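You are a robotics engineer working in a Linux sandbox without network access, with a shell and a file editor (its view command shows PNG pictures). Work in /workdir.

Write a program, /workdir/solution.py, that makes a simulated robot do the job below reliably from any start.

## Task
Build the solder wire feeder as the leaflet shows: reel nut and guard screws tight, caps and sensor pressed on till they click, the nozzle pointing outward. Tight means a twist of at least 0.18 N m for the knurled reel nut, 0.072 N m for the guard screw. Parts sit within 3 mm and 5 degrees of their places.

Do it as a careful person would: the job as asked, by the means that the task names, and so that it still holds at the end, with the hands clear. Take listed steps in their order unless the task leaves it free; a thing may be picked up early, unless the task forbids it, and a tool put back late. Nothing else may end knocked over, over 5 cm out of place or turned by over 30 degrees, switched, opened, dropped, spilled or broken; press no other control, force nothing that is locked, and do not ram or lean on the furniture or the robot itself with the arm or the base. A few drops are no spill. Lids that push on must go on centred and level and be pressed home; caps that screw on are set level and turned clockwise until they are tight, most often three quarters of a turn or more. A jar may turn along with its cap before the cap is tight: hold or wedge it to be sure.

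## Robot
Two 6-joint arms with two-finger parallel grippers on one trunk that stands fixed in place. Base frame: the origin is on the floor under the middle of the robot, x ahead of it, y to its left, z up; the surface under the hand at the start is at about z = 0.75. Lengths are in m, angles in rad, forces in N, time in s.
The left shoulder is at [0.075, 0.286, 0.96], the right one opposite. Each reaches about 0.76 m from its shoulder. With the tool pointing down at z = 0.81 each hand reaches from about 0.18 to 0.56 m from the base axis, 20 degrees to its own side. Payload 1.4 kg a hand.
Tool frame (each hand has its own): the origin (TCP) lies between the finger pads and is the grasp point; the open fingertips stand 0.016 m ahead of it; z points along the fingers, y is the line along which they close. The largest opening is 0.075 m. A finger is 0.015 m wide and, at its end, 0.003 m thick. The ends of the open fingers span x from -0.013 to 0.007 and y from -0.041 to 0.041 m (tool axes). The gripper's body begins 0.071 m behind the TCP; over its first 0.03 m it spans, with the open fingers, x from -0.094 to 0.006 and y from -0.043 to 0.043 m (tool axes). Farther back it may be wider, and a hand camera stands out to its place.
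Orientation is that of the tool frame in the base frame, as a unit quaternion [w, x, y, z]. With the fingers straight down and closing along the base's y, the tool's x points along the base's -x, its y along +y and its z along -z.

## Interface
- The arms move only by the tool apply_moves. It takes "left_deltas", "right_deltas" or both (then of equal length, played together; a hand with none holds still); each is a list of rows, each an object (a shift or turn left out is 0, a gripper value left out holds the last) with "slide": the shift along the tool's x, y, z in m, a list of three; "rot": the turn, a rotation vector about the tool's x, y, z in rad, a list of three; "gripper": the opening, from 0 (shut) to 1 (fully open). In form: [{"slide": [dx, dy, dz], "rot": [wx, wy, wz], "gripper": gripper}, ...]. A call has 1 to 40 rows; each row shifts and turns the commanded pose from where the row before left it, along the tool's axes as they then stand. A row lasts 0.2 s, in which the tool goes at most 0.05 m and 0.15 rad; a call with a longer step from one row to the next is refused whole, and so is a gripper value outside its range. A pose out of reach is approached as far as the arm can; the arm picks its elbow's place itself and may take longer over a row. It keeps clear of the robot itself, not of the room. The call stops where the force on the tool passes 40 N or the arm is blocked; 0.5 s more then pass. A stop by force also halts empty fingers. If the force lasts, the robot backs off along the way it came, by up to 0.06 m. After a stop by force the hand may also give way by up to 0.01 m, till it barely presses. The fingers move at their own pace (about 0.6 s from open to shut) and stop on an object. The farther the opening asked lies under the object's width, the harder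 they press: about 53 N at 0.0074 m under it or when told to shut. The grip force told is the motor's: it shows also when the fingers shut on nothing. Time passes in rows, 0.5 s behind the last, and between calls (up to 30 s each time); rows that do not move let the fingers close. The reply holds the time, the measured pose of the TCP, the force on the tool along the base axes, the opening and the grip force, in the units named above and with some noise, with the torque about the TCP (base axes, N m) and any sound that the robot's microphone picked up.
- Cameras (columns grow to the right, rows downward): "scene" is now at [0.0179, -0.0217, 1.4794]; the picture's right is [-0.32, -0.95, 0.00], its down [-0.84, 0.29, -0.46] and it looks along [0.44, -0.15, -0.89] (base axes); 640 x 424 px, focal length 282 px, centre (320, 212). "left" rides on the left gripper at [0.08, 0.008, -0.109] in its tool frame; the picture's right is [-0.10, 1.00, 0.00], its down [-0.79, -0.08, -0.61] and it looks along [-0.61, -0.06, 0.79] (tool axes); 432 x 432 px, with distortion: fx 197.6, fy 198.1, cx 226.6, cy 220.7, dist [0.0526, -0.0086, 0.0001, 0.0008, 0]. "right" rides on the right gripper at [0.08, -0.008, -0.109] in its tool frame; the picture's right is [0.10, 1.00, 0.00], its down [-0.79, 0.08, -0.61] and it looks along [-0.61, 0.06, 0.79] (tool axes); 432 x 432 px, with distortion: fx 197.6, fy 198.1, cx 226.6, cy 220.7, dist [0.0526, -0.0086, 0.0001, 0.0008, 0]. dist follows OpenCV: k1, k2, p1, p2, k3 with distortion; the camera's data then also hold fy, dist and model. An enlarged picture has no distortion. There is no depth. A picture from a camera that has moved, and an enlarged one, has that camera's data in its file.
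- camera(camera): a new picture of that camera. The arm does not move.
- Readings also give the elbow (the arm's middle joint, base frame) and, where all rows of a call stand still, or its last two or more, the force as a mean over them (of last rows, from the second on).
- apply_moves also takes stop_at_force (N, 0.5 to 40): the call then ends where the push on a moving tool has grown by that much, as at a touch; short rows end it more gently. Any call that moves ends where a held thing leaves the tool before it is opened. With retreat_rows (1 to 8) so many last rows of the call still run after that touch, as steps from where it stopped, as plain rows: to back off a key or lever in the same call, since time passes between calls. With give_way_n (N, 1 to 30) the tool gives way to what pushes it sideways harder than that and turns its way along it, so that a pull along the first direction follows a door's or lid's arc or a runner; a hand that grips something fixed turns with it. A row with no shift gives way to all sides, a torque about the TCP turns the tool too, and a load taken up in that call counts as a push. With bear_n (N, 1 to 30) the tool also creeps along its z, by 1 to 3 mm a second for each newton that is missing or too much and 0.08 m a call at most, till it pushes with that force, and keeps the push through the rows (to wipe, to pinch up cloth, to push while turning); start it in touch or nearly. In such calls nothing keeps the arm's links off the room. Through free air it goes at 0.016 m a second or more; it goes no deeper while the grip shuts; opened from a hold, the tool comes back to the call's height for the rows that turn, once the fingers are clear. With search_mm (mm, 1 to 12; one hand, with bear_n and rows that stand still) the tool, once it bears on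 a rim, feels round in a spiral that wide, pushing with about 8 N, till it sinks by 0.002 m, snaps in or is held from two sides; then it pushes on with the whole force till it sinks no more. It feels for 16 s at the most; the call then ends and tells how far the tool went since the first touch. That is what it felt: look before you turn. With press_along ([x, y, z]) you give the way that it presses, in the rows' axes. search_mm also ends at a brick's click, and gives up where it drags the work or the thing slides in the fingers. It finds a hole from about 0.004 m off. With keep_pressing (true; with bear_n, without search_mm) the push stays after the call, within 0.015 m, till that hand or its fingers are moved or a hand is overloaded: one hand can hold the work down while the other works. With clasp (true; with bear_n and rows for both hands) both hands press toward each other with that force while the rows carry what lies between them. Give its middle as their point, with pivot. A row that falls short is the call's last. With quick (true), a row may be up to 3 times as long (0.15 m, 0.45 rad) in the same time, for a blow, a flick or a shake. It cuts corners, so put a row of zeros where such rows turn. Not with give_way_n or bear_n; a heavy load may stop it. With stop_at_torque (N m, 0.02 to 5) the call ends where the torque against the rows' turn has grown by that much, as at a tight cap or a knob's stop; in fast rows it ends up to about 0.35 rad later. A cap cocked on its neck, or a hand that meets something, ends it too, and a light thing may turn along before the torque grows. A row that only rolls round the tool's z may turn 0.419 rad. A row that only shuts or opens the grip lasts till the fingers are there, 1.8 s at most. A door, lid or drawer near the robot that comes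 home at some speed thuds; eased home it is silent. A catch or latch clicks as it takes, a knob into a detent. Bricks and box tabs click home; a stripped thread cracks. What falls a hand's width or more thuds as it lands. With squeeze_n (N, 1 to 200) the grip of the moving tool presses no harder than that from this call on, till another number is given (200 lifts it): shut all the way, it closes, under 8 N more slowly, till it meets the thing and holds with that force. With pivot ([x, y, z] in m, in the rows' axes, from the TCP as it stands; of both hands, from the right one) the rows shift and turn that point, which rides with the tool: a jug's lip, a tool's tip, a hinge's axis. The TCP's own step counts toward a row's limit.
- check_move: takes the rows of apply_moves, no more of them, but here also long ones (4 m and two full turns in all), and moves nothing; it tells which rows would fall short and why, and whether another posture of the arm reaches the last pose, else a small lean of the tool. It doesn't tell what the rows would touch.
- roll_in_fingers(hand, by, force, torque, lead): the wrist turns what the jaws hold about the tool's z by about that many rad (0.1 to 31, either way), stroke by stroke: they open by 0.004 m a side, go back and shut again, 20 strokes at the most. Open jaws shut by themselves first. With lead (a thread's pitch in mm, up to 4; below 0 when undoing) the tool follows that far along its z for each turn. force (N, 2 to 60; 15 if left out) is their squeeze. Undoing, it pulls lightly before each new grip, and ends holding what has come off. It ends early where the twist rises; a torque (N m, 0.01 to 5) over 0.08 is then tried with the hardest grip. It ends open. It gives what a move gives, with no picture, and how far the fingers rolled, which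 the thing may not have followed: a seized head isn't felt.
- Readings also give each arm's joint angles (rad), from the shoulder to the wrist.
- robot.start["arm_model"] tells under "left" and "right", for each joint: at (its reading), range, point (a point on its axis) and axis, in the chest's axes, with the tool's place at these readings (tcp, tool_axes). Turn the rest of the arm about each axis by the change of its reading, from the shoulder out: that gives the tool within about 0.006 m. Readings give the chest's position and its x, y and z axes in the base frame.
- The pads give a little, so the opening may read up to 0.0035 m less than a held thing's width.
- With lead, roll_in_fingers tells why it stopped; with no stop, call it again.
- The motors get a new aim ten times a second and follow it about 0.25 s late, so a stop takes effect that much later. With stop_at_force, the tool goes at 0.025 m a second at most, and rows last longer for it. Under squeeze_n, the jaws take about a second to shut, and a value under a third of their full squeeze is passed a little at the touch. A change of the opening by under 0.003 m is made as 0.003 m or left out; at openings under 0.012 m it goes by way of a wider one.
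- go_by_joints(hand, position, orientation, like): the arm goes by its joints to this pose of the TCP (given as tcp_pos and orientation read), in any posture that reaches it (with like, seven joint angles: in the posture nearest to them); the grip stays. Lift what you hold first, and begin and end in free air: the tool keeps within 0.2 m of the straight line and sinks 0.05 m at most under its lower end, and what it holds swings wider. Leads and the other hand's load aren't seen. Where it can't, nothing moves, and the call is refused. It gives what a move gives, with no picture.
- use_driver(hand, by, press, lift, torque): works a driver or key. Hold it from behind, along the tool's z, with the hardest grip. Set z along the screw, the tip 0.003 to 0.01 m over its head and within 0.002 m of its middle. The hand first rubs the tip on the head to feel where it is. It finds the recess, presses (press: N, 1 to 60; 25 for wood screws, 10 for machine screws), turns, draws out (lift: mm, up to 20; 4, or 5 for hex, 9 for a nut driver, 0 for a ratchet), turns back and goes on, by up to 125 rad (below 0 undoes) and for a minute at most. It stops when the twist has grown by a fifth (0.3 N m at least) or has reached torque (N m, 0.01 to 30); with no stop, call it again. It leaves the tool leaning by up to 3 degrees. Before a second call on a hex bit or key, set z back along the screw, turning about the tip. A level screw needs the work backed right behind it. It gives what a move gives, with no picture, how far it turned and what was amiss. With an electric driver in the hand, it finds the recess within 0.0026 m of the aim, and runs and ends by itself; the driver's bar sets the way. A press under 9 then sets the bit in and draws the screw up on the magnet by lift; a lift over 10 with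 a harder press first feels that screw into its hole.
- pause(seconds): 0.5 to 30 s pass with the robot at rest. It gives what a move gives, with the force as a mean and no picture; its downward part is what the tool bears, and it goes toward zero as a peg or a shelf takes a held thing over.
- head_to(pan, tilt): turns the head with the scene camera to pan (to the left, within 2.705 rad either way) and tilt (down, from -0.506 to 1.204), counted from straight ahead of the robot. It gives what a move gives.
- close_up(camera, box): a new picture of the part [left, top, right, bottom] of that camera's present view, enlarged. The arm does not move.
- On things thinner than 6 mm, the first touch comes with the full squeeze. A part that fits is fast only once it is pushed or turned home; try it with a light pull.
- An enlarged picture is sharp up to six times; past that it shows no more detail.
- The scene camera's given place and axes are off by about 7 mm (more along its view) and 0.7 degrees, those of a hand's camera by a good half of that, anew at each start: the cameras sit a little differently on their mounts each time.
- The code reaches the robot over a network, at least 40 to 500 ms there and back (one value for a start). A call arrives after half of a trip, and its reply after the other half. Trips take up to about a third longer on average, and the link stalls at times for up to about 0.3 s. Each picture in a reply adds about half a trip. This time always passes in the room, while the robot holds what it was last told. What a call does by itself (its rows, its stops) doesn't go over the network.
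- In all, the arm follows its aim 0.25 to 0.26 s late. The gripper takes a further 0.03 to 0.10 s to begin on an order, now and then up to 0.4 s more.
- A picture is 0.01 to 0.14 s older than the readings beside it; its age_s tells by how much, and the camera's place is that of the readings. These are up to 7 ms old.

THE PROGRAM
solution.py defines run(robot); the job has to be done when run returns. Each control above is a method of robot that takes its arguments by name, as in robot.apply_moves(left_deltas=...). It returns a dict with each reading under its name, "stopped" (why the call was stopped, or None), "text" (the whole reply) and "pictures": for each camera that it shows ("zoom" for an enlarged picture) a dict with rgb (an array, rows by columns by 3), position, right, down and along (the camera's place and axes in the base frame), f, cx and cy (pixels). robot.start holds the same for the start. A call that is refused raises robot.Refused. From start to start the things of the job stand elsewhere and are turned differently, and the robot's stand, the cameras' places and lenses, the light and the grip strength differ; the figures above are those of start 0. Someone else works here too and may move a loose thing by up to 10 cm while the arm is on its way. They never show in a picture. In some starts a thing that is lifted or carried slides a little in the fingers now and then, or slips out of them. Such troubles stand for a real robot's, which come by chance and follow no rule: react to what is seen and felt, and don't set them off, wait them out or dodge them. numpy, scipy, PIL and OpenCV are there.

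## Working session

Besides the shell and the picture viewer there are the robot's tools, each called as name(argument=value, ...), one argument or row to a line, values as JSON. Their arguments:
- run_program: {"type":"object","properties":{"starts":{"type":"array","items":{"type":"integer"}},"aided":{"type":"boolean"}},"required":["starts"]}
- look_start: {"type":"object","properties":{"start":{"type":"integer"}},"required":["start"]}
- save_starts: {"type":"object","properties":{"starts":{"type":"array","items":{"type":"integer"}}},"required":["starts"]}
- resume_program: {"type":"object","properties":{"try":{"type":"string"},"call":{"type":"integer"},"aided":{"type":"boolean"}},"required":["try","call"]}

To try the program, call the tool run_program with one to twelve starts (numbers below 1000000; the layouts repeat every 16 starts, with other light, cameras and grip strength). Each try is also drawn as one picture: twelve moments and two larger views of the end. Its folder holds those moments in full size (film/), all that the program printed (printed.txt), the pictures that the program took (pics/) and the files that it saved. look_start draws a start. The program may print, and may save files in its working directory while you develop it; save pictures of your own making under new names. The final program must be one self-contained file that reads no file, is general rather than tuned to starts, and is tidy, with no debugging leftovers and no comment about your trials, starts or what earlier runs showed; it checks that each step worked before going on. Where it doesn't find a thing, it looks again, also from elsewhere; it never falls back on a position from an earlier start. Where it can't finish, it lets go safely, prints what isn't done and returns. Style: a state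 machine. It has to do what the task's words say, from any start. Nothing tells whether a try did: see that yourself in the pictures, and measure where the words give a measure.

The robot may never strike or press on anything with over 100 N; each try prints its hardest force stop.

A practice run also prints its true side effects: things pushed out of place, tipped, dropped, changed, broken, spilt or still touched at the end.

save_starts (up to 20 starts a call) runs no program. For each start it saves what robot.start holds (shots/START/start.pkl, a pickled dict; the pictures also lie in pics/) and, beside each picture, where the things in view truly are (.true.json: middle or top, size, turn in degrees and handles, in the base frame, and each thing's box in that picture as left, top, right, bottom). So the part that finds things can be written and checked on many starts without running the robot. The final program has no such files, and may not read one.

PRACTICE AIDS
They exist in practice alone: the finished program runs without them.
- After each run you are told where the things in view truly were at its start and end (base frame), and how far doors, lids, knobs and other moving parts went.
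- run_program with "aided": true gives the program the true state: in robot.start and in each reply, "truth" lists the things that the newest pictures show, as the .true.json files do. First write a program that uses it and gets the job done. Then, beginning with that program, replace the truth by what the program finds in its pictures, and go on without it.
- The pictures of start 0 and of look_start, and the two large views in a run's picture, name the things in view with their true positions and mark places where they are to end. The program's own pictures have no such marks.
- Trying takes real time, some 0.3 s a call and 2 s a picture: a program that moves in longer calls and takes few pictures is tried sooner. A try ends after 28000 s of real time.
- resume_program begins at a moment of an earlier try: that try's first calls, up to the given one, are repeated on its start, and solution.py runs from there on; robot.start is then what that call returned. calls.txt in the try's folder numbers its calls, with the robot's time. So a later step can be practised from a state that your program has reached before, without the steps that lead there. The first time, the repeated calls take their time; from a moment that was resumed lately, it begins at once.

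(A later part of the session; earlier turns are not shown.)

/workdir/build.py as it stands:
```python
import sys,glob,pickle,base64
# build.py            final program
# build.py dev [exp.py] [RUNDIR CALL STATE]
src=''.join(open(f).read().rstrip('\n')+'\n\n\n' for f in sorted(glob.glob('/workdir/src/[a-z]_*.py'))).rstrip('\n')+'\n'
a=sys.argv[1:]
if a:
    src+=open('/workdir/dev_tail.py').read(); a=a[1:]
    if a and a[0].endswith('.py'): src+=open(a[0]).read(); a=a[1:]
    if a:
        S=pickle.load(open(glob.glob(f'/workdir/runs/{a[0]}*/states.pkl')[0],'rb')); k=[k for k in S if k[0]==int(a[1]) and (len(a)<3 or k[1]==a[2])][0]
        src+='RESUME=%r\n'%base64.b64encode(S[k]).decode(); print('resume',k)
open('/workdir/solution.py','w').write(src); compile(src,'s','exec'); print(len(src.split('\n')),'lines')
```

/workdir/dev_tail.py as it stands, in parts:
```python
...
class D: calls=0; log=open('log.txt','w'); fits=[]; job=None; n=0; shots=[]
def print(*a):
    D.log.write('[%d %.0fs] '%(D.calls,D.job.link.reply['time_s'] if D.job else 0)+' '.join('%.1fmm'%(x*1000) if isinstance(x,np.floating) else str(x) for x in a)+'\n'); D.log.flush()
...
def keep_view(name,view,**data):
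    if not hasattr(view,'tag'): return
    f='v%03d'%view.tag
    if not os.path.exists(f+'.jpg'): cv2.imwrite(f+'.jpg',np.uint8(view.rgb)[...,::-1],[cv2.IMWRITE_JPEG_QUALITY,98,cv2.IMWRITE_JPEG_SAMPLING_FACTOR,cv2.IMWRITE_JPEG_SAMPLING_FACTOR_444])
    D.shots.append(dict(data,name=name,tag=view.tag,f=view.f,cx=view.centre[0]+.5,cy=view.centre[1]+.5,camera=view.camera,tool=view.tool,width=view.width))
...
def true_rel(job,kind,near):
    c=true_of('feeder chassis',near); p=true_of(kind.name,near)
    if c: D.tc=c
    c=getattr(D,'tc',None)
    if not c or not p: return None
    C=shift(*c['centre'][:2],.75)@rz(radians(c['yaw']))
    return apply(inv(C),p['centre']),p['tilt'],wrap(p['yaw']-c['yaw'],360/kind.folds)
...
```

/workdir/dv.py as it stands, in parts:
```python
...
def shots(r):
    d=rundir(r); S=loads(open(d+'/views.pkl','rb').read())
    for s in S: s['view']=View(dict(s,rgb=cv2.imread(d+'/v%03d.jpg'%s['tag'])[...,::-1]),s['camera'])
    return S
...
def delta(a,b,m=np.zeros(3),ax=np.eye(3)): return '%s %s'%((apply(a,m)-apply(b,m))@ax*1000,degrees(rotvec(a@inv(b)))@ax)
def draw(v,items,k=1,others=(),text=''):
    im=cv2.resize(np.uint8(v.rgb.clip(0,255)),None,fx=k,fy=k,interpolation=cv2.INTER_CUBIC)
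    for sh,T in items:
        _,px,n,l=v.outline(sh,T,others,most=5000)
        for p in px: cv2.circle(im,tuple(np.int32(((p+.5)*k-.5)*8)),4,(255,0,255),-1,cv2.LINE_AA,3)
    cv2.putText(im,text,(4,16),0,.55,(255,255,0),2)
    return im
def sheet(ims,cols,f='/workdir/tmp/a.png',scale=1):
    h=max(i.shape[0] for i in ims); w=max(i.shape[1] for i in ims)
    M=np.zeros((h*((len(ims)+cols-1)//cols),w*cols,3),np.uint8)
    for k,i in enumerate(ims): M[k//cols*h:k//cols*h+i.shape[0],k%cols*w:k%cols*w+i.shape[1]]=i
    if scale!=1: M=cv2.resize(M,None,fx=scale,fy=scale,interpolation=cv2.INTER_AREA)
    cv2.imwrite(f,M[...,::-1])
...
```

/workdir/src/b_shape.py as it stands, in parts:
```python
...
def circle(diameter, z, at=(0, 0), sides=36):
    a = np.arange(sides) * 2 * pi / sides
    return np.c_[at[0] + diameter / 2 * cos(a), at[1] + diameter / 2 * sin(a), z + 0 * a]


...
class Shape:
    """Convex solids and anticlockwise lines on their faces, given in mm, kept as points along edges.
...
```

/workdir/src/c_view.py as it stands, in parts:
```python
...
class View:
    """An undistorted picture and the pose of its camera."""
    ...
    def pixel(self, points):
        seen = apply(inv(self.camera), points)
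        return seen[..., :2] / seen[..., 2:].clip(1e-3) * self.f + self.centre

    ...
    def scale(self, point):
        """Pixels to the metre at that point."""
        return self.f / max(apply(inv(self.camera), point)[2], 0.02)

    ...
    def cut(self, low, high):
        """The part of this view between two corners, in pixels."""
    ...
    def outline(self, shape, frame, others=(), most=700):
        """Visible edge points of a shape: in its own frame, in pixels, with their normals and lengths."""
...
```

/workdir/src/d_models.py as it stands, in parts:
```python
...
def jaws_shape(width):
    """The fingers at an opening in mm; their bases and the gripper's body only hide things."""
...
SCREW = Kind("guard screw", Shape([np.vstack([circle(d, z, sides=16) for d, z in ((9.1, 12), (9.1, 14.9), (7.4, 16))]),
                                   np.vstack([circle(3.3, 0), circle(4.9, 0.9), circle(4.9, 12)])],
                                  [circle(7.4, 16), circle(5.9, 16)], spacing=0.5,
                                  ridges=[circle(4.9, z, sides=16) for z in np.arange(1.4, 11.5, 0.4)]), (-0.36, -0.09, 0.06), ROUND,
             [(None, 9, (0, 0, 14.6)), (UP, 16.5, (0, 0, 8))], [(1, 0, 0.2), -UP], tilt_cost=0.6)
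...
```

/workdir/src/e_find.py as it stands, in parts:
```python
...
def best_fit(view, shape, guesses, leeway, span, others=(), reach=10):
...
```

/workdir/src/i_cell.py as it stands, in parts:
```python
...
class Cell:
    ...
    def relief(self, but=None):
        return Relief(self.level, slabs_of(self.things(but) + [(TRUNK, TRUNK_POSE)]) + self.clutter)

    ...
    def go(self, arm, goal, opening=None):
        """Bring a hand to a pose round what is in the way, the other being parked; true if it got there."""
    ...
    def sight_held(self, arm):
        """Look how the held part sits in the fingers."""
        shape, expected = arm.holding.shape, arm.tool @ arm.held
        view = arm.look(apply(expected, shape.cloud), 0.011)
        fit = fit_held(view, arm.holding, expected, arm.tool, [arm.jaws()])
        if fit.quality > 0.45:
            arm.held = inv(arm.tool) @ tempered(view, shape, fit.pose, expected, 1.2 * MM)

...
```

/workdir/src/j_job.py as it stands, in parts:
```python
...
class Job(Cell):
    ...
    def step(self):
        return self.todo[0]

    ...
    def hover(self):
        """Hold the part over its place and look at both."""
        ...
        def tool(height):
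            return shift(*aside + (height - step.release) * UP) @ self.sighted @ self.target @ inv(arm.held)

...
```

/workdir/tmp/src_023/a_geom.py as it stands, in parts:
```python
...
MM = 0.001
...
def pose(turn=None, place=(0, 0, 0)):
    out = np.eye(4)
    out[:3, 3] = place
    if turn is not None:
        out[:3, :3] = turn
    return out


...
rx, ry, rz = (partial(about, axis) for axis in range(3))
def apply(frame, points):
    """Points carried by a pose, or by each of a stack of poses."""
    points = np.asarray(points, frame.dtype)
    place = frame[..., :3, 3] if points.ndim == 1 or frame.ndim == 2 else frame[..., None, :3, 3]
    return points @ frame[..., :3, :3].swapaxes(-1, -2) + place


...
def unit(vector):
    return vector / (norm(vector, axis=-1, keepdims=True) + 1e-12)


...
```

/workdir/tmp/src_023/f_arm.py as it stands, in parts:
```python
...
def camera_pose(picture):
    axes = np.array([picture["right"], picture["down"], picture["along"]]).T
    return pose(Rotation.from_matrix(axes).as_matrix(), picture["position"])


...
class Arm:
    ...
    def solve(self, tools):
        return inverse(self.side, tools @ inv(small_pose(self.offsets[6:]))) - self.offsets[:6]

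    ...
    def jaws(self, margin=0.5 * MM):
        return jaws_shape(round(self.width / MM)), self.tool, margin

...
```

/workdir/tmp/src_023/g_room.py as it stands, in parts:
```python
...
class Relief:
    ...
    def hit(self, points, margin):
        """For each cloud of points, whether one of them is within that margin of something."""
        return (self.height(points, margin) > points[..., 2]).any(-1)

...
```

resume_program(
  try="runs/024_start51",
  call=89,
  aided=true,
)

```text
start 51: the program ran to its end; ended at 208 s after 16 calls; force stops 0; side effects: sf screw2 is still touched; picture: runs/028_start51/film.png
truly, at the start (base frame, m): feeder chassis middle [0.445, -0.145, 0.806], turned -1.0 degrees; brake disc middle [0.354, 0.034, 0.754], turned 12.0 degrees; solder wire reel middle [0.484, 0.037, 0.768], turned 86.0 degrees; reel collar middle [0.359, -0.037, 0.755], turned -1.0 degrees; drive roller middle [0.296, -0.375, 0.756], turned -90.0 degrees; pinch roller middle [0.494, -0.229, 0.756], turned 65.0 degrees; inlet guide middle [0.456, 0.246, 0.764], turned -26.0 degrees; outlet nozzle middle [0.539, 0.154, 0.764], turned 64.0 degrees; roller guard middle [0.241, -0.409, 0.754], turned -5.0 degrees; knurled reel nut middle [0.269, -0.009, 0.757], turned 165.0 degrees; roller cap middle [0.362, -0.265, 0.755], turned -124.0 degrees; roller cap middle [0.422, -0.433, 0.755], turned -102.0 degrees; wire sensor middle [0.368, 0.105, 0.758], turned 51.0 degrees; guard screw middle [0.224, -0.17, 0.753], turned 109.0 degrees; guard screw middle [0.413, 0.051, 0.753], turned 123.0 degrees; electric cross screwdriver middle [0.514, -0.32, 0.909], turned -90.0 degrees
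truly, at the end (base frame, m): feeder chassis middle [0.445, -0.145, 0.806], turned -1.0 degrees; brake disc middle [0.354, 0.034, 0.754], turned 12.0 degrees; solder wire reel middle [0.484, 0.037, 0.768], turned 86.0 degrees; reel collar middle [0.359, -0.037, 0.755], turned -1.0 degrees; drive roller middle [0.296, -0.375, 0.756], turned -90.0 degrees; pinch roller middle [0.494, -0.229, 0.756], turned 65.0 degrees; inlet guide middle [0.456, 0.246, 0.764], turned -26.0 degrees; outlet nozzle middle [0.539, 0.154, 0.764], turned 64.0 degrees; roller guard middle [0.491, -0.146, 0.83], turned 179.0 degrees; knurled reel nut middle [0.269, -0.009, 0.757], turned 165.0 degrees; roller cap middle [0.362, -0.265, 0.755], turned -124.0 degrees; roller cap middle [0.422, -0.433, 0.755], turned -102.0 degrees; wire sensor middle [0.368, 0.105, 0.758], turned 51.0 degrees; guard screw middle [0.224, -0.17, 0.753], turned 109.0 degrees; guard screw middle [0.489, -0.178, 0.855], turned 136.0 degrees; way bar (green end pushed in: it drives in; red: o middle [0.509, -0.32, 0.858], slid to 0.005 (shut -0.005, open 0.005)
truly, parts that move: way bar (green end pushed in: it drives in; red: o slides from -5 (shut) to 5 (open) mm: 5 at the start, 5 to 5 on the way, 5 at the end
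[] left 4 calls 105 sim 206s real 41s
```

```bash
cd /workdir; export OMP_NUM_THREADS=1; for r in 026 027 028; do grep -E "held|truth" runs/${r}_*/log.txt | sed -E 's/ +/ /g'| cut -c1-130; done; cat > t49.py <<'E'
from dv import *
ims=[]
for r in sys.argv[1:]:
  for s in [s for s in shots(r) if s['name']=='show']:
    v=s['view']; jaws,tool,_=s['others'][0]; jaws=jaws_shape(round(s['width']/MM))
    F=best_fit(v,jaws,[tool],(0.006,)*3+(0.03,)*3,0.015,reach=8)
    print(r,'%.1f'%(v.scale(tool[:3,3])*MM), unit(apply(inv(tool),v.eye))*10,'%.2f %d'%(F.quality,F.length),delta(F.pose,tool,ax=tool[:3,:3]))
    p=v.pixel(apply(F.pose,(0,0,0.006))); w=v.cut(p-80,p+80)
    ims.append(draw(w,[(jaws,F.pose)],2,text=r+' '+str(s['tag'])))
    _,px,_,_=w.outline(Shape([SCREW.shape.corners[0]/MM,SCREW.shape.corners[1]/MM]),F.pose@s['held'],[(jaws,F.pose,0)])
    for q in px: cv2.circle(ims[-1],tuple(np.int32(q*2+.5)),1,(255,255,0),-1)
sheet(ims,4)
E
python t49.py 025 026 027 028;  cat tmp/t47.out | tail -3
```

```text
[226 410s] held guard screw 0.87 w7.7 [-0.3 0.4 -1.6] [-1. 0. 2.6]
[230 413s] held guard screw 0.86 w7.7 [-0.8 0.5 -0.7] [-0.9 0.2 2.4]
[234 417s] held guard screw 0.91 w7.7 [-0.4 0.4 -1.6] [-0.7 0.3 1.8]
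[236 424s] held guard screw 0.95 w7.7 [-0.3 0.3 -1.6] [-0.8 0.3 2.1]
[238 424s] truth-est in tool [ 1. 0.7 -3.5] tilt 14 est 1 {'name': 'guard screw', 'centre': [0.497, -0.191, 0.86], 'size': [0.009,
[172 431s] held guard screw 0.94 w7.3 [-0.3 0.1 2.1] [-0.2 0.1 -0.2]
[176 435s] held guard screw 0.72 w7.3 [-0.3 -0. 0.6] [-0.4 -0.1 -0.4]
[180 439s] held guard screw 0.95 w7.3 [-0.2 0.1 2.1] [-0.1 0.4 -0.1]
[182 447s] held guard screw 0.93 w7.3 [-0.2 0. 1.9] [0.1 0.3 0.1]
[184 447s] truth-est in tool [ 0.9 -0.1 1.1] tilt 2 est 0 {'name': 'guard screw', 'centre': [0.481, -0.254, 0.857], 'size': [0.009
[93 193s] held guard screw 0.81 w7.8 [-2.2 0.3 0.1] [-0.8 -0.2 2.1]
[97 197s] held guard screw 0.84 w7.8 [-2.2 0.3 0.2] [-0.8 -0.3 2. ]
[101 200s] held guard screw 0.94 w7.8 [-2.2 0.2 0.2] [-1. -0.3 2.6]
[103 206s] held guard screw 0.93 w7.8 [-1.8 0.2 -0.4] [-1.4 0.2 3.5]
[105 206s] truth-est in tool [-0.9 0.2 -1.4] tilt 3 est 1 {'name': 'guard screw', 'centre': [0.489, -0.178, 0.855], 'size': [0.009
025 3.6 [ 1.6  9.7 -1.7] 0.79 623 [-0.3 -0.9  5. ] [-0.1  0.1 -3.9]
025 4.0 [1.9 9.7 1.1] 0.74 709 [-2.5 -0.1  2. ] [ 0.3 -0.6  1.1]
025 3.2 [ 1.5  8.7 -4.8] 0.85 536 [-1.   0.7  0.6] [ 0.   0.3 -1.2]
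025 4.4 [ 0.6  9.9 -1.3] 0.80 744 [-1.2 -1.7  4.2] [ 0.1 -0.3 -2.5]
026 4.0 [2.2 9.6 1.5] 0.75 709 [-1.   1.6  3.5] [0.9 1.9 3.5]
026 4.5 [1.8 9.7 1.8] 0.65 789 [-2.6  1.3  2.4] [-1.6 -0.7 -0.6]
026 4.3 [1.9 9.7 1.7] 0.70 738 [-3.   0.8  2.4] [-0.4 -0.4 -0.6]
027 3.2 [1.  9.8 1.4] 0.78 638 [ 0.1 -0.3 -0.7] [-0.   0.1 -0.9]
027 3.6 [0.7 9.8 1.7] 0.72 883 [-0.2 -2.1 -0.7] [ 0.3  0.3 -2.3]
027 3.5 [0.7 9.9 1.5] 0.79 835 [-1.2  1.2 -1.1] [0.2 1.4 0.1]
028 4.9 [ 1.2 -9.7  2.3] 0.80 973 [-1.4 -1.1  1.4] [-0.2  0.9 -3.2]
028 5.7 [ 1.  -9.6  2.6] 0.87 1440 [-0.1 -4.7  1.7] [ 0.2  0.9 -3.1]
028 5.2 [ 0.8 -9.7  2.4] 0.86 1127 [-2.3 -3.2  1.6] [-0.6  0.2 -2.6]
45 14 guard screw 0.66 1mm up0.2; guard screw 0.66 1mm up0.2 COUNT {}
46 14 guard screw 0.73 [ 0.6 -0.2] up0.2; guard screw 0.71 [ 0.5 -0.2] up0.2 COUNT {}
47 14 guard screw 0.70 2mm up0.2; guard screw 0.63 0mm up0.2 COUNT {}
```

View /workdir/tmp/a.png

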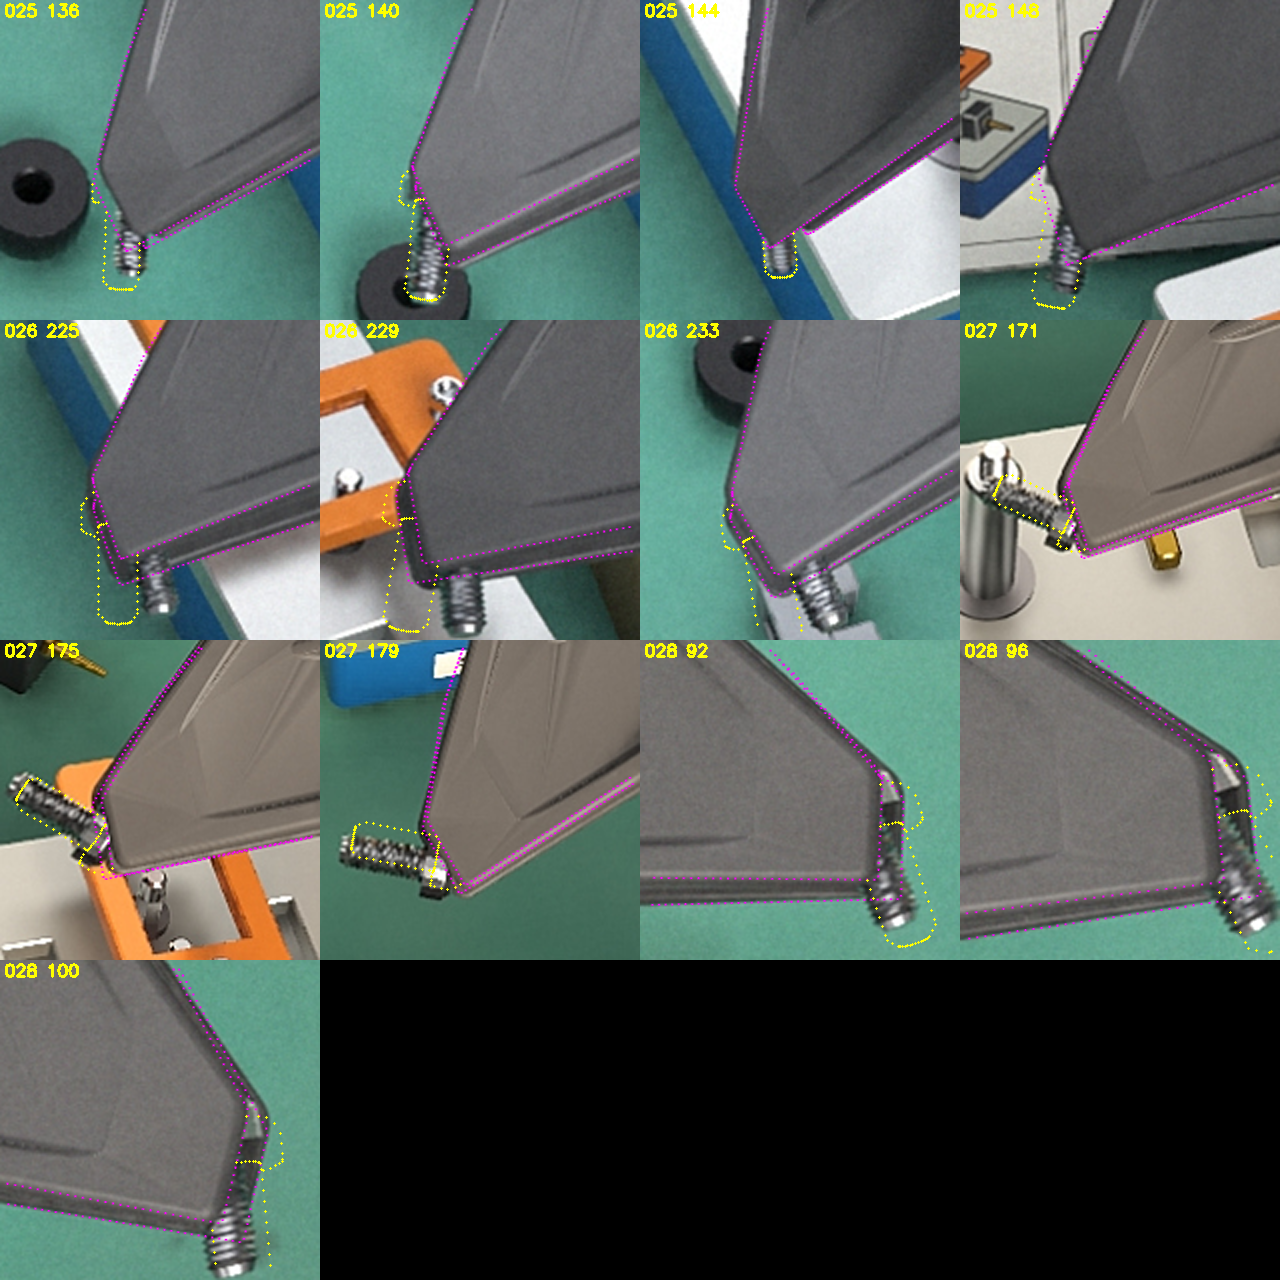

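```bash
cd /workdir; cat > exp.py <<'E'
FAST=150
def show_poses(job,arm):
    eye=job.scene_fix@camera_pose(job.link.robot.start["pictures"]["scene"]) if "scene" in job.link.robot.start.get("pictures",{}) else None
    lens=job.link("camera",camera="scene")["pictures"]["scene"]; eye=(job.scene_fix@camera_pose(lens))[:3,3]
    tools=[]
    for x,y,z,swing in product((.24,.27,.3,.33),np.arange(-.25,.26,.03),(1.05,1.1,1.15),radians((-30,-15,0,15,30))):
        ray=unit(eye-(x,y,z))*arm.side; along=unit(np.cross(np.cross(ray,(0,arm.side,0)),ray))
        tools.append(pose(np.c_[np.cross(ray,along),ray,along],(x,y,z))@ry(swing))
    tools=np.array(tools); relief=job.relief()
    behind=eye+(tools[:,None,:3,3]-eye)*((eye[2]-job.level-np.array([.006,.04,.08,.12]))/(eye[2]-tools[:,2,3:]))[...,None]
    cost=relief.cost(arm,tools,arm.width,0)+relief.hit(behind,24)+relief.hit(behind,6)+3*norm(tools[:,:3,3]-eye,axis=1)
    cost+=[cv2.pointPolygonTest(np.float32(job.bench[:,:2]),p[0,:2],True)<.03 for p in behind]
    return tools,cost,lens
def glance(job,arm,lens,half=53):
    cam=job.scene_fix@camera_pose(lens); u,v=View(lens,cam).pixel(apply(arm.tool,(0,0,0))).astype(int).tolist()
    pic=job.link("close_up",camera="scene",box=[u-half,v-35,u+half,v+35])["pictures"]["zoom"]
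    view=View(pic,job.scene_fix@camera_pose(pic)); view.tag=D.calls; view.tool=arm.tool; view.width=arm.width
    keep_view('show',view,kind=arm.holding,shape=arm.holding.shape,pose=arm.tool@arm.held,start=arm.tool@arm.held,others=[arm.jaws()],q=0,held=arm.held)
def hook(job,state):
    arm=job.arm; held=arm.held.copy()
    tools,cost,lens=show_poses(job,arm)
    for _ in range(3):
        k=cost.argmin(); print('go',cost[k],tools[k][:3,3]*1000,arm.solve(tools[k]),job.go(arm,tools[k]))
        cost[norm(tools[:,:3,3]-tools[k][:3,3],axis=1)<.07]=np.inf
        glance(job,arm,lens); job.sight_held(arm); arm.held=held.copy()
    job.hover(); arm.held=held.copy()
    T=job.arm.tool@job.arm.held; m=apply(T,job.step.kind.shape.middle); t=true_rel(job,job.step.kind,m)
    print('   truth-est in tool',(apply(job.sighted,t[0])-m)@arm.tool[:3,:3]*1000,'tilt',t[1],'est %.0f'%degrees(np.arccos(T[2,2])))
E
python build.py dev exp.py 024_start51 89 hover
```

```text
resume (89, 'hover')
2408 lines
```

resume_program(
  try="runs/024_start51",
  call=89,
  aided=true,
)

```text
start 51: the program ran to its end; ended at 209 s after 14 calls; force stops 0; side effects: sf screw2 is still touched; picture: runs/029_start51/film.png
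truly, at the start (base frame, m): feeder chassis middle [0.445, -0.145, 0.806], turned -1.0 degrees; brake disc middle [0.354, 0.034, 0.754], turned 12.0 degrees; solder wire reel middle [0.484, 0.037, 0.768], turned 86.0 degrees; reel collar middle [0.359, -0.037, 0.755], turned -1.0 degrees; drive roller middle [0.296, -0.375, 0.756], turned -90.0 degrees; pinch roller middle [0.494, -0.229, 0.756], turned 65.0 degrees; inlet guide middle [0.456, 0.246, 0.764], turned -26.0 degrees; outlet nozzle middle [0.539, 0.154, 0.764], turned 64.0 degrees; roller guard middle [0.241, -0.409, 0.754], turned -5.0 degrees; knurled reel nut middle [0.269, -0.009, 0.757], turned 165.0 degrees; roller cap middle [0.362, -0.265, 0.755], turned -124.0 degrees; roller cap middle [0.422, -0.433, 0.755], turned -102.0 degrees; wire sensor middle [0.368, 0.105, 0.758], turned 51.0 degrees; guard screw middle [0.224, -0.17, 0.753], turned 109.0 degrees; guard screw middle [0.413, 0.051, 0.753], turned 123.0 degrees; electric cross screwdriver middle [0.514, -0.32, 0.909], turned -90.0 degrees
truly, at the end (base frame, m): feeder chassis middle [0.445, -0.145, 0.806], turned -1.0 degrees; brake disc middle [0.354, 0.034, 0.754], turned 12.0 degrees; solder wire reel middle [0.484, 0.037, 0.768], turned 86.0 degrees; reel collar middle [0.359, -0.037, 0.755], turned -1.0 degrees; drive roller middle [0.296, -0.375, 0.756], turned -90.0 degrees; pinch roller middle [0.494, -0.229, 0.756], turned 65.0 degrees; roller guard middle [0.491, -0.146, 0.83], turned 179.0 degrees; knurled reel nut middle [0.269, -0.009, 0.757], turned 165.0 degrees; roller cap middle [0.362, -0.265, 0.755], turned -124.0 degrees; roller cap middle [0.422, -0.433, 0.755], turned -102.0 degrees; wire sensor middle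 [0.368, 0.105, 0.758], turned 51.0 degrees; guard screw middle [0.487, -0.179, 0.855], turned 136.0 degrees; way bar (green end pushed in: it drives in; red: o middle [0.509, -0.32, 0.858], slid to 0.005 (shut -0.005, open 0.005); electric cross screwdriver middle [0.514, -0.32, 0.909], turned -90.0 degrees; electric cross screwdriver shaft middle [0.515, -0.32, 0.805], turned to -0.0 degrees (shut 0.0, open 360.0); cross screwdriver middle [0.515, -0.403, 0.851], turned -90.0 degrees
truly, parts that move: electric cross screwdriver shaft turns from 0 (shut) to 360 (open) degrees: -0 at the start, -0 to -0 on the way, -0 at the end; way bar (green end pushed in: it drives in; red: o slides from -5 (shut) to 5 (open) mm: 5 at the start, 5 to 5 on the way, 5 at the end
[] left 4 calls 103 sim 206s real 45s
```

```bash
cd /workdir; cat runs/029*/log.txt | cut -c1-200; python build.py dev exp.py 024_start53 222 hover
```

```text
[91 194s] go 1465.8mm [ 240.   50. 1150.] [ 0.4 -0.5  2.2  0.1  0.5  0.8] True
[93 194s]    held guard screw 0.81 w7.8 [-2.2  0.4  0.2] [-1.1 -0.2  2.7]
[94 197s] go 1669.4mm [ 240.  -10. 1100.] [ 0.6 -0.3  2.4 -0.7  0.6  1.1] True
[96 197s]    held guard screw 0.79 w7.8 [-2.3  0.4  0.2] [-0.7 -0.1  1.7]
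[97 201s] go 1671.1mm [ 270.  140. 1150.] [ 0.  -0.4  1.9  0.9  0.4  0.1] True
[99 201s]    held guard screw 0.85 w7.8 [-1.8  0.4 -0.4] [-0.7  0.2  1.7]
[101 206s]    held guard screw 0.92 w7.8 [-0.1  0.4 -2.7] [-1.1 -1.   2.7]
[102 206s]    chassis left 0.87 1621 [-2.2 -1.   1.5] [-0.5 -0.   0.9]
[103 206s]    seated 0.97 [ 0.3 -0.4  0. ] [-0.   0.  -0.1]
[103 206s]    mouth [ 0.3 -0.4  0. ]
[103 206s]    truth-est in tool [-1.1  0.  -1.7] tilt 3 est 1
resume (222, 'hover')
2408 lines
```

resume_program(
  try="runs/024_start53",
  call=222,
  aided=true,
)

```text
start 53: the program ran to its end; ended at 427 s after 14 calls; force stops 0; side effects: sf screw2 is still touched; picture: runs/030_start53/film.png
truly, at the start (base frame, m): feeder chassis middle [0.462, -0.236, 0.806], turned 10.0 degrees; brake disc middle [0.435, -0.024, 0.754], turned 148.0 degrees; solder wire reel middle [0.26, -0.129, 0.768], turned 53.0 degrees; reel collar middle [0.307, -0.284, 0.755], turned -88.0 degrees; drive roller middle [0.295, -0.211, 0.756], turned 140.0 degrees; pinch roller middle [0.341, -0.378, 0.756], turned 52.0 degrees; inlet guide middle [0.486, 0.161, 0.764], turned 148.0 degrees; outlet nozzle middle [0.564, -0.125, 0.764], turned -31.0 degrees; roller guard middle [0.274, -0.545, 0.754], turned -40.0 degrees; knurled reel nut middle [0.413, -0.134, 0.757], turned -163.0 degrees; roller cap middle [0.408, -0.463, 0.755], turned -58.0 degrees; roller cap middle [0.369, -0.424, 0.755], turned -44.0 degrees; wire sensor middle [0.344, -0.135, 0.758], turned 97.0 degrees; electric cross screwdriver middle [0.514, -0.37, 0.909], turned -90.0 degrees; way bar (green end pushed in: it drives in; red: o middle [0.509, -0.37, 0.858], slid to 0.005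 (shut -0.005, open 0.005); electric cross screwdriver shaft middle [0.515, -0.37, 0.805], turned to -0.0 degrees (shut 0.0, open 360.0)
truly, at the end (base frame, m): feeder chassis middle [0.462, -0.236, 0.806], turned 11.0 degrees; brake disc middle [0.435, -0.024, 0.754], turned 148.0 degrees; solder wire reel middle [0.26, -0.129, 0.768], turned 53.0 degrees; reel collar middle [0.307, -0.284, 0.755], turned -88.0 degrees; drive roller middle [0.295, -0.211, 0.756], turned 140.0 degrees; pinch roller middle [0.341, -0.378, 0.756], turned 52.0 degrees; inlet guide middle [0.486, 0.161, 0.764], turned 148.0 degrees; outlet nozzle middle [0.564, -0.125, 0.764], turned -31.0 degrees; roller guard middle [0.508, -0.227, 0.83], turned 10.0 degrees; knurled reel nut middle [0.413, -0.134, 0.757], turned -163.0 degrees; wire sensor middle [0.344, -0.135, 0.758], turned 97.0 degrees; guard screw middle [0.514, -0.263, 0.835], turned 38.0 degrees; guard screw middle [0.498, -0.187, 0.862], turned 148.0 degrees; way bar (green end pushed in: it drives in; red: o middle [0.509, -0.37, 0.858], slid to 0.005 (shut -0.005, open 0.005); electric cross screwdriver middle [0.514, -0.37, 0.909], turned -90.0 degrees; electric cross screwdriver shaft middle [0.515, -0.37, 0.805], turned to -0.0 degrees (shut 0.0, open 360.0)
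truly, parts that move: way bar (green end pushed in: it drives in; red: o slides from -5 (shut) to 5 (open) mm: 5 at the start, 5 to 5 on the way, 5 at the end; electric cross screwdriver shaft turns from 0 (shut) to 360 (open) degrees: -0 at the start, -0 to -0 on the way, -0 at the end
[] left 3 calls 236 sim 424s real 43s
```

```bash
cd /workdir; python build.py dev exp.py 024_start52 168 hover
```

```text
resume (168, 'hover')
2408 lines
```

resume_program(
  try="runs/024_start52",
  call=168,
  aided=true,
)

```text
start 52: the program ran to its end; ended at 451 s after 14 calls; force stops 0; side effects: sf screw2 is still touched; picture: runs/031_start52/film.png
truly, at the start (base frame, m): feeder chassis middle [0.445, -0.212, 0.806], turned -90.0 degrees; brake disc middle [0.309, -0.224, 0.754], turned 178.0 degrees; solder wire reel middle [0.581, -0.057, 0.768], turned 80.0 degrees; reel collar middle [0.442, 0.004, 0.755], turned 77.0 degrees; drive roller middle [0.484, -0.528, 0.756], turned -147.0 degrees; pinch roller middle [0.363, -0.235, 0.756], turned 39.0 degrees; inlet guide middle [0.266, -0.168, 0.764], turned 122.0 degrees; outlet nozzle middle [0.584, -0.273, 0.764], turned -138.0 degrees; roller guard middle [0.382, -0.392, 0.754], turned 85.0 degrees; knurled reel nut middle [0.491, -0.053, 0.757], turned 109.0 degrees; roller cap middle [0.326, -0.285, 0.755], turned 57.0 degrees; wire sensor middle [0.358, -0.023, 0.758], turned 53.0 degrees; electric cross screwdriver middle [0.564, -0.42, 0.909], turned -90.0 degrees; way bar (green end pushed in: it drives in; red: o middle [0.559, -0.42, 0.858], slid to 0.005 (shut -0.005, open 0.005); electric cross screwdriver shaft middle [0.565, -0.42, 0.805], turned to -0.0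 degrees (shut 0.0, open 360.0); cross screwdriver middle [0.565, -0.503, 0.851], turned -90.0 degrees
truly, at the end (base frame, m): feeder chassis middle [0.445, -0.212, 0.806], turned -90.0 degrees; brake disc middle [0.309, -0.224, 0.754], turned 178.0 degrees; solder wire reel middle [0.581, -0.057, 0.768], turned 80.0 degrees; reel collar middle [0.442, 0.004, 0.755], turned 77.0 degrees; drive roller middle [0.484, -0.528, 0.756], turned -147.0 degrees; pinch roller middle [0.363, -0.235, 0.756], turned 39.0 degrees; inlet guide middle [0.266, -0.168, 0.764], turned 122.0 degrees; outlet nozzle middle [0.584, -0.273, 0.764], turned -138.0 degrees; roller guard middle [0.445, -0.258, 0.83], turned 90.0 degrees; knurled reel nut middle [0.491, -0.053, 0.757], turned 109.0 degrees; roller cap middle [0.326, -0.285, 0.755], turned 57.0 degrees; wire sensor middle [0.358, -0.023, 0.758], turned 53.0 degrees; guard screw middle [0.409, -0.258, 0.835], turned -126.0 degrees; guard screw middle [0.481, -0.253, 0.858], turned -146.0 degrees; way bar (green end pushed in: it drives in; red: o middle [0.559, -0.42, 0.858], slid to 0.005 (shut -0.005, open 0.005); electric cross screwdriver middle [0.564, -0.42, 0.909], turned -90.0 degrees
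truly, parts that move: way bar (green end pushed in: it drives in; red: o slides from -5 (shut) to 5 (open) mm: 5 at the start, 5 to 5 on the way, 5 at the end; electric cross screwdriver shaft turns from 0 (shut) to 360 (open) degrees: -0 at the start, -0 to -0 on the way, -0 at the end
[] left 3 calls 182 sim 448s real 46s
```

```bash
cd /workdir; python build.py dev exp.py 024_start53 133 hover
```

```text
resume (133, 'hover')
2408 lines
```

resume_program(
  try="runs/024_start53",
  call=133,
  aided=true,
)

```text
start 53: the program ran to its end; ended at 281 s after 14 calls; force stops 0; side effects: sf screw2 is still touched; picture: runs/032_start53/film.png
truly, at the start (base frame, m): feeder chassis middle [0.462, -0.236, 0.806], turned 10.0 degrees; brake disc middle [0.435, -0.024, 0.754], turned 148.0 degrees; solder wire reel middle [0.26, -0.129, 0.768], turned 53.0 degrees; reel collar middle [0.307, -0.284, 0.755], turned -88.0 degrees; drive roller middle [0.295, -0.211, 0.756], turned 140.0 degrees; pinch roller middle [0.341, -0.378, 0.756], turned 52.0 degrees; inlet guide middle [0.486, 0.161, 0.764], turned 148.0 degrees; outlet nozzle middle [0.564, -0.125, 0.764], turned -31.0 degrees; roller guard middle [0.274, -0.545, 0.754], turned -40.0 degrees; knurled reel nut middle [0.413, -0.134, 0.757], turned -163.0 degrees; roller cap middle [0.408, -0.463, 0.755], turned -58.0 degrees; roller cap middle [0.369, -0.424, 0.755], turned -44.0 degrees; wire sensor middle [0.344, -0.135, 0.758], turned 97.0 degrees; electric cross screwdriver middle [0.514, -0.37, 0.909], turned -90.0 degrees; way bar (green end pushed in: it drives in; red: o middle [0.509, -0.37, 0.858], slid to 0.005 (shut -0.005, open 0.005); electric cross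 screwdriver shaft middle [0.515, -0.37, 0.805], turned to -0.0 degrees (shut 0.0, open 360.0)
truly, at the end (base frame, m): feeder chassis middle [0.462, -0.236, 0.806], turned 11.0 degrees; brake disc middle [0.435, -0.024, 0.754], turned 148.0 degrees; solder wire reel middle [0.26, -0.129, 0.768], turned 53.0 degrees; reel collar middle [0.307, -0.284, 0.755], turned -88.0 degrees; drive roller middle [0.295, -0.211, 0.756], turned 140.0 degrees; pinch roller middle [0.341, -0.378, 0.756], turned 52.0 degrees; inlet guide middle [0.486, 0.161, 0.764], turned 148.0 degrees; outlet nozzle middle [0.564, -0.125, 0.764], turned -31.0 degrees; roller guard middle [0.507, -0.227, 0.83], turned 11.0 degrees; knurled reel nut middle [0.413, -0.134, 0.757], turned -163.0 degrees; wire sensor middle [0.344, -0.135, 0.758], turned 97.0 degrees; guard screw middle [0.514, -0.263, 0.835], turned 38.0 degrees; guard screw middle [0.503, -0.191, 0.859], turned 146.0 degrees; way bar (green end pushed in: it drives in; red: o middle [0.509, -0.37, 0.858], slid to 0.005 (shut -0.005, open 0.005); electric cross screwdriver middle [0.514, -0.37, 0.909], turned -90.0 degrees; electric cross screwdriver shaft middle [0.515, -0.37, 0.805], turned to -0.0 degrees (shut 0.0, open 360.0)
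truly, parts that move: way bar (green end pushed in: it drives in; red: o slides from -5 (shut) to 5 (open) mm: 5 at the start, 5 to 5 on the way, 5 at the end; electric cross screwdriver shaft turns from 0 (shut) to 360 (open) degrees: -0 at the start, -0 to -0 on the way, -0 at the end
[] left 3 calls 147 sim 278s real 48s
```

```bash
cd /workdir; export OMP_NUM_THREADS=1; grep -hE "go|truth" runs/03[0-2]*/log.txt | cut -c1-200; python t49.py 029 030 031 032
```

```text
[224 410s] go 1483.3mm [ 240.  -10. 1150.] [ 0.6 -0.4  2.3 -0.5  0.5  1. ] True
[227 414s] go 1764.8mm [ 300.  -10. 1100.] [ 0.5 -0.1  2.5 -1.2  0.7  1.1] True
[230 417s] go 1773.5mm [ 270.   80. 1150.] [ 0.8  0.1  2.3 -1.3  0.9  1.2] True
[236 424s]    truth-est in tool [ 1.   0.3 -3.5] tilt 13 est 1
[170 432s] go 1572.5mm [ 270.  -10. 1150.] [ 0.5 -0.4  2.5 -0.8  0.7  1.1] True
[173 436s] go 1740.8mm [ 270. -100. 1150.] [ 0.2 -0.4  2.1  0.5  0.3  0.4] True
[176 440s] go 1778.2mm [ 330.   50. 1150.] [ 0.6  0.1  2.2 -1.2  0.7  1.2] True
[182 448s]    truth-est in tool [ 1.1 -0.7  2. ] tilt 2 est 0
[135 265s] go 1484.0mm [ 240.  -10. 1150.] [ 0.6 -0.4  2.3 -0.5  0.5  1. ] True
[138 268s] go 1770.3mm [ 300.  -10. 1100.] [ 0.5 -0.1  2.5 -1.2  0.7  1.1] True
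[141 272s] go 1778.4mm [ 270.   80. 1150.] [ 0.8  0.1  2.3 -1.3  0.9  1.2] True
[147 278s]    truth-est in tool [-0.3 -0.5  0.5] tilt 1 est 1
029 5.0 [  0.1 -10.   -0.1] 0.76 654 [ 1.5 -0.1  1.5] [ 0.1  0.5 -0.4]
029 4.5 [  0.1 -10.    0. ] 0.81 569 [0.3 1.5 0.8] [-0.1  0.5 -0.7]
029 4.9 [  0.2 -10.   -0. ] 0.82 937 [-0.1  1.9  0.5] [-0.1 -0.1 -0.2]
030 4.2 [-0.  10.  -0.1] 0.80 533 [-0.2 -0.6  5.2] [-0.   0.5  0.6]
030 3.6 [-0. 10. -0.] 0.83 451 [ 0.6 -1.2  4.9] [0.1 0.7 0.6]
030 4.2 [-0.1 10.   0. ] 0.83 544 [ 1.4 -2.1  4.8] [-0.   0.7  0.5]
031 3.3 [ 0.1 10.   0. ] 0.84 419 [ 0.5 -0.2 -0.1] [0.  0.6 0.4]
031 3.2 [ 0.1 10.  -0.1] 0.87 411 [-0.6  0.1 -0.4] [-0.   0.3  0.4]
031 3.1 [-0.1 10.   0. ] 0.88 401 [0.5 1.  0.1] [-0.1  0.8  0.6]
032 4.2 [ 0.1 10.  -0. ] 0.81 534 [ 0.2 -0.5  5.1] [0.  0.3 0.3]
032 3.6 [ 0.  10.   0.1] 0.86 450 [ 1.2 -2.   4.6] [0.2 0.3 1.1]
032 4.2 [ 0. 10. -0.] 0.83 542 [ 1.3 -1.6  3.8] [0.1 0.5 0.5]
```

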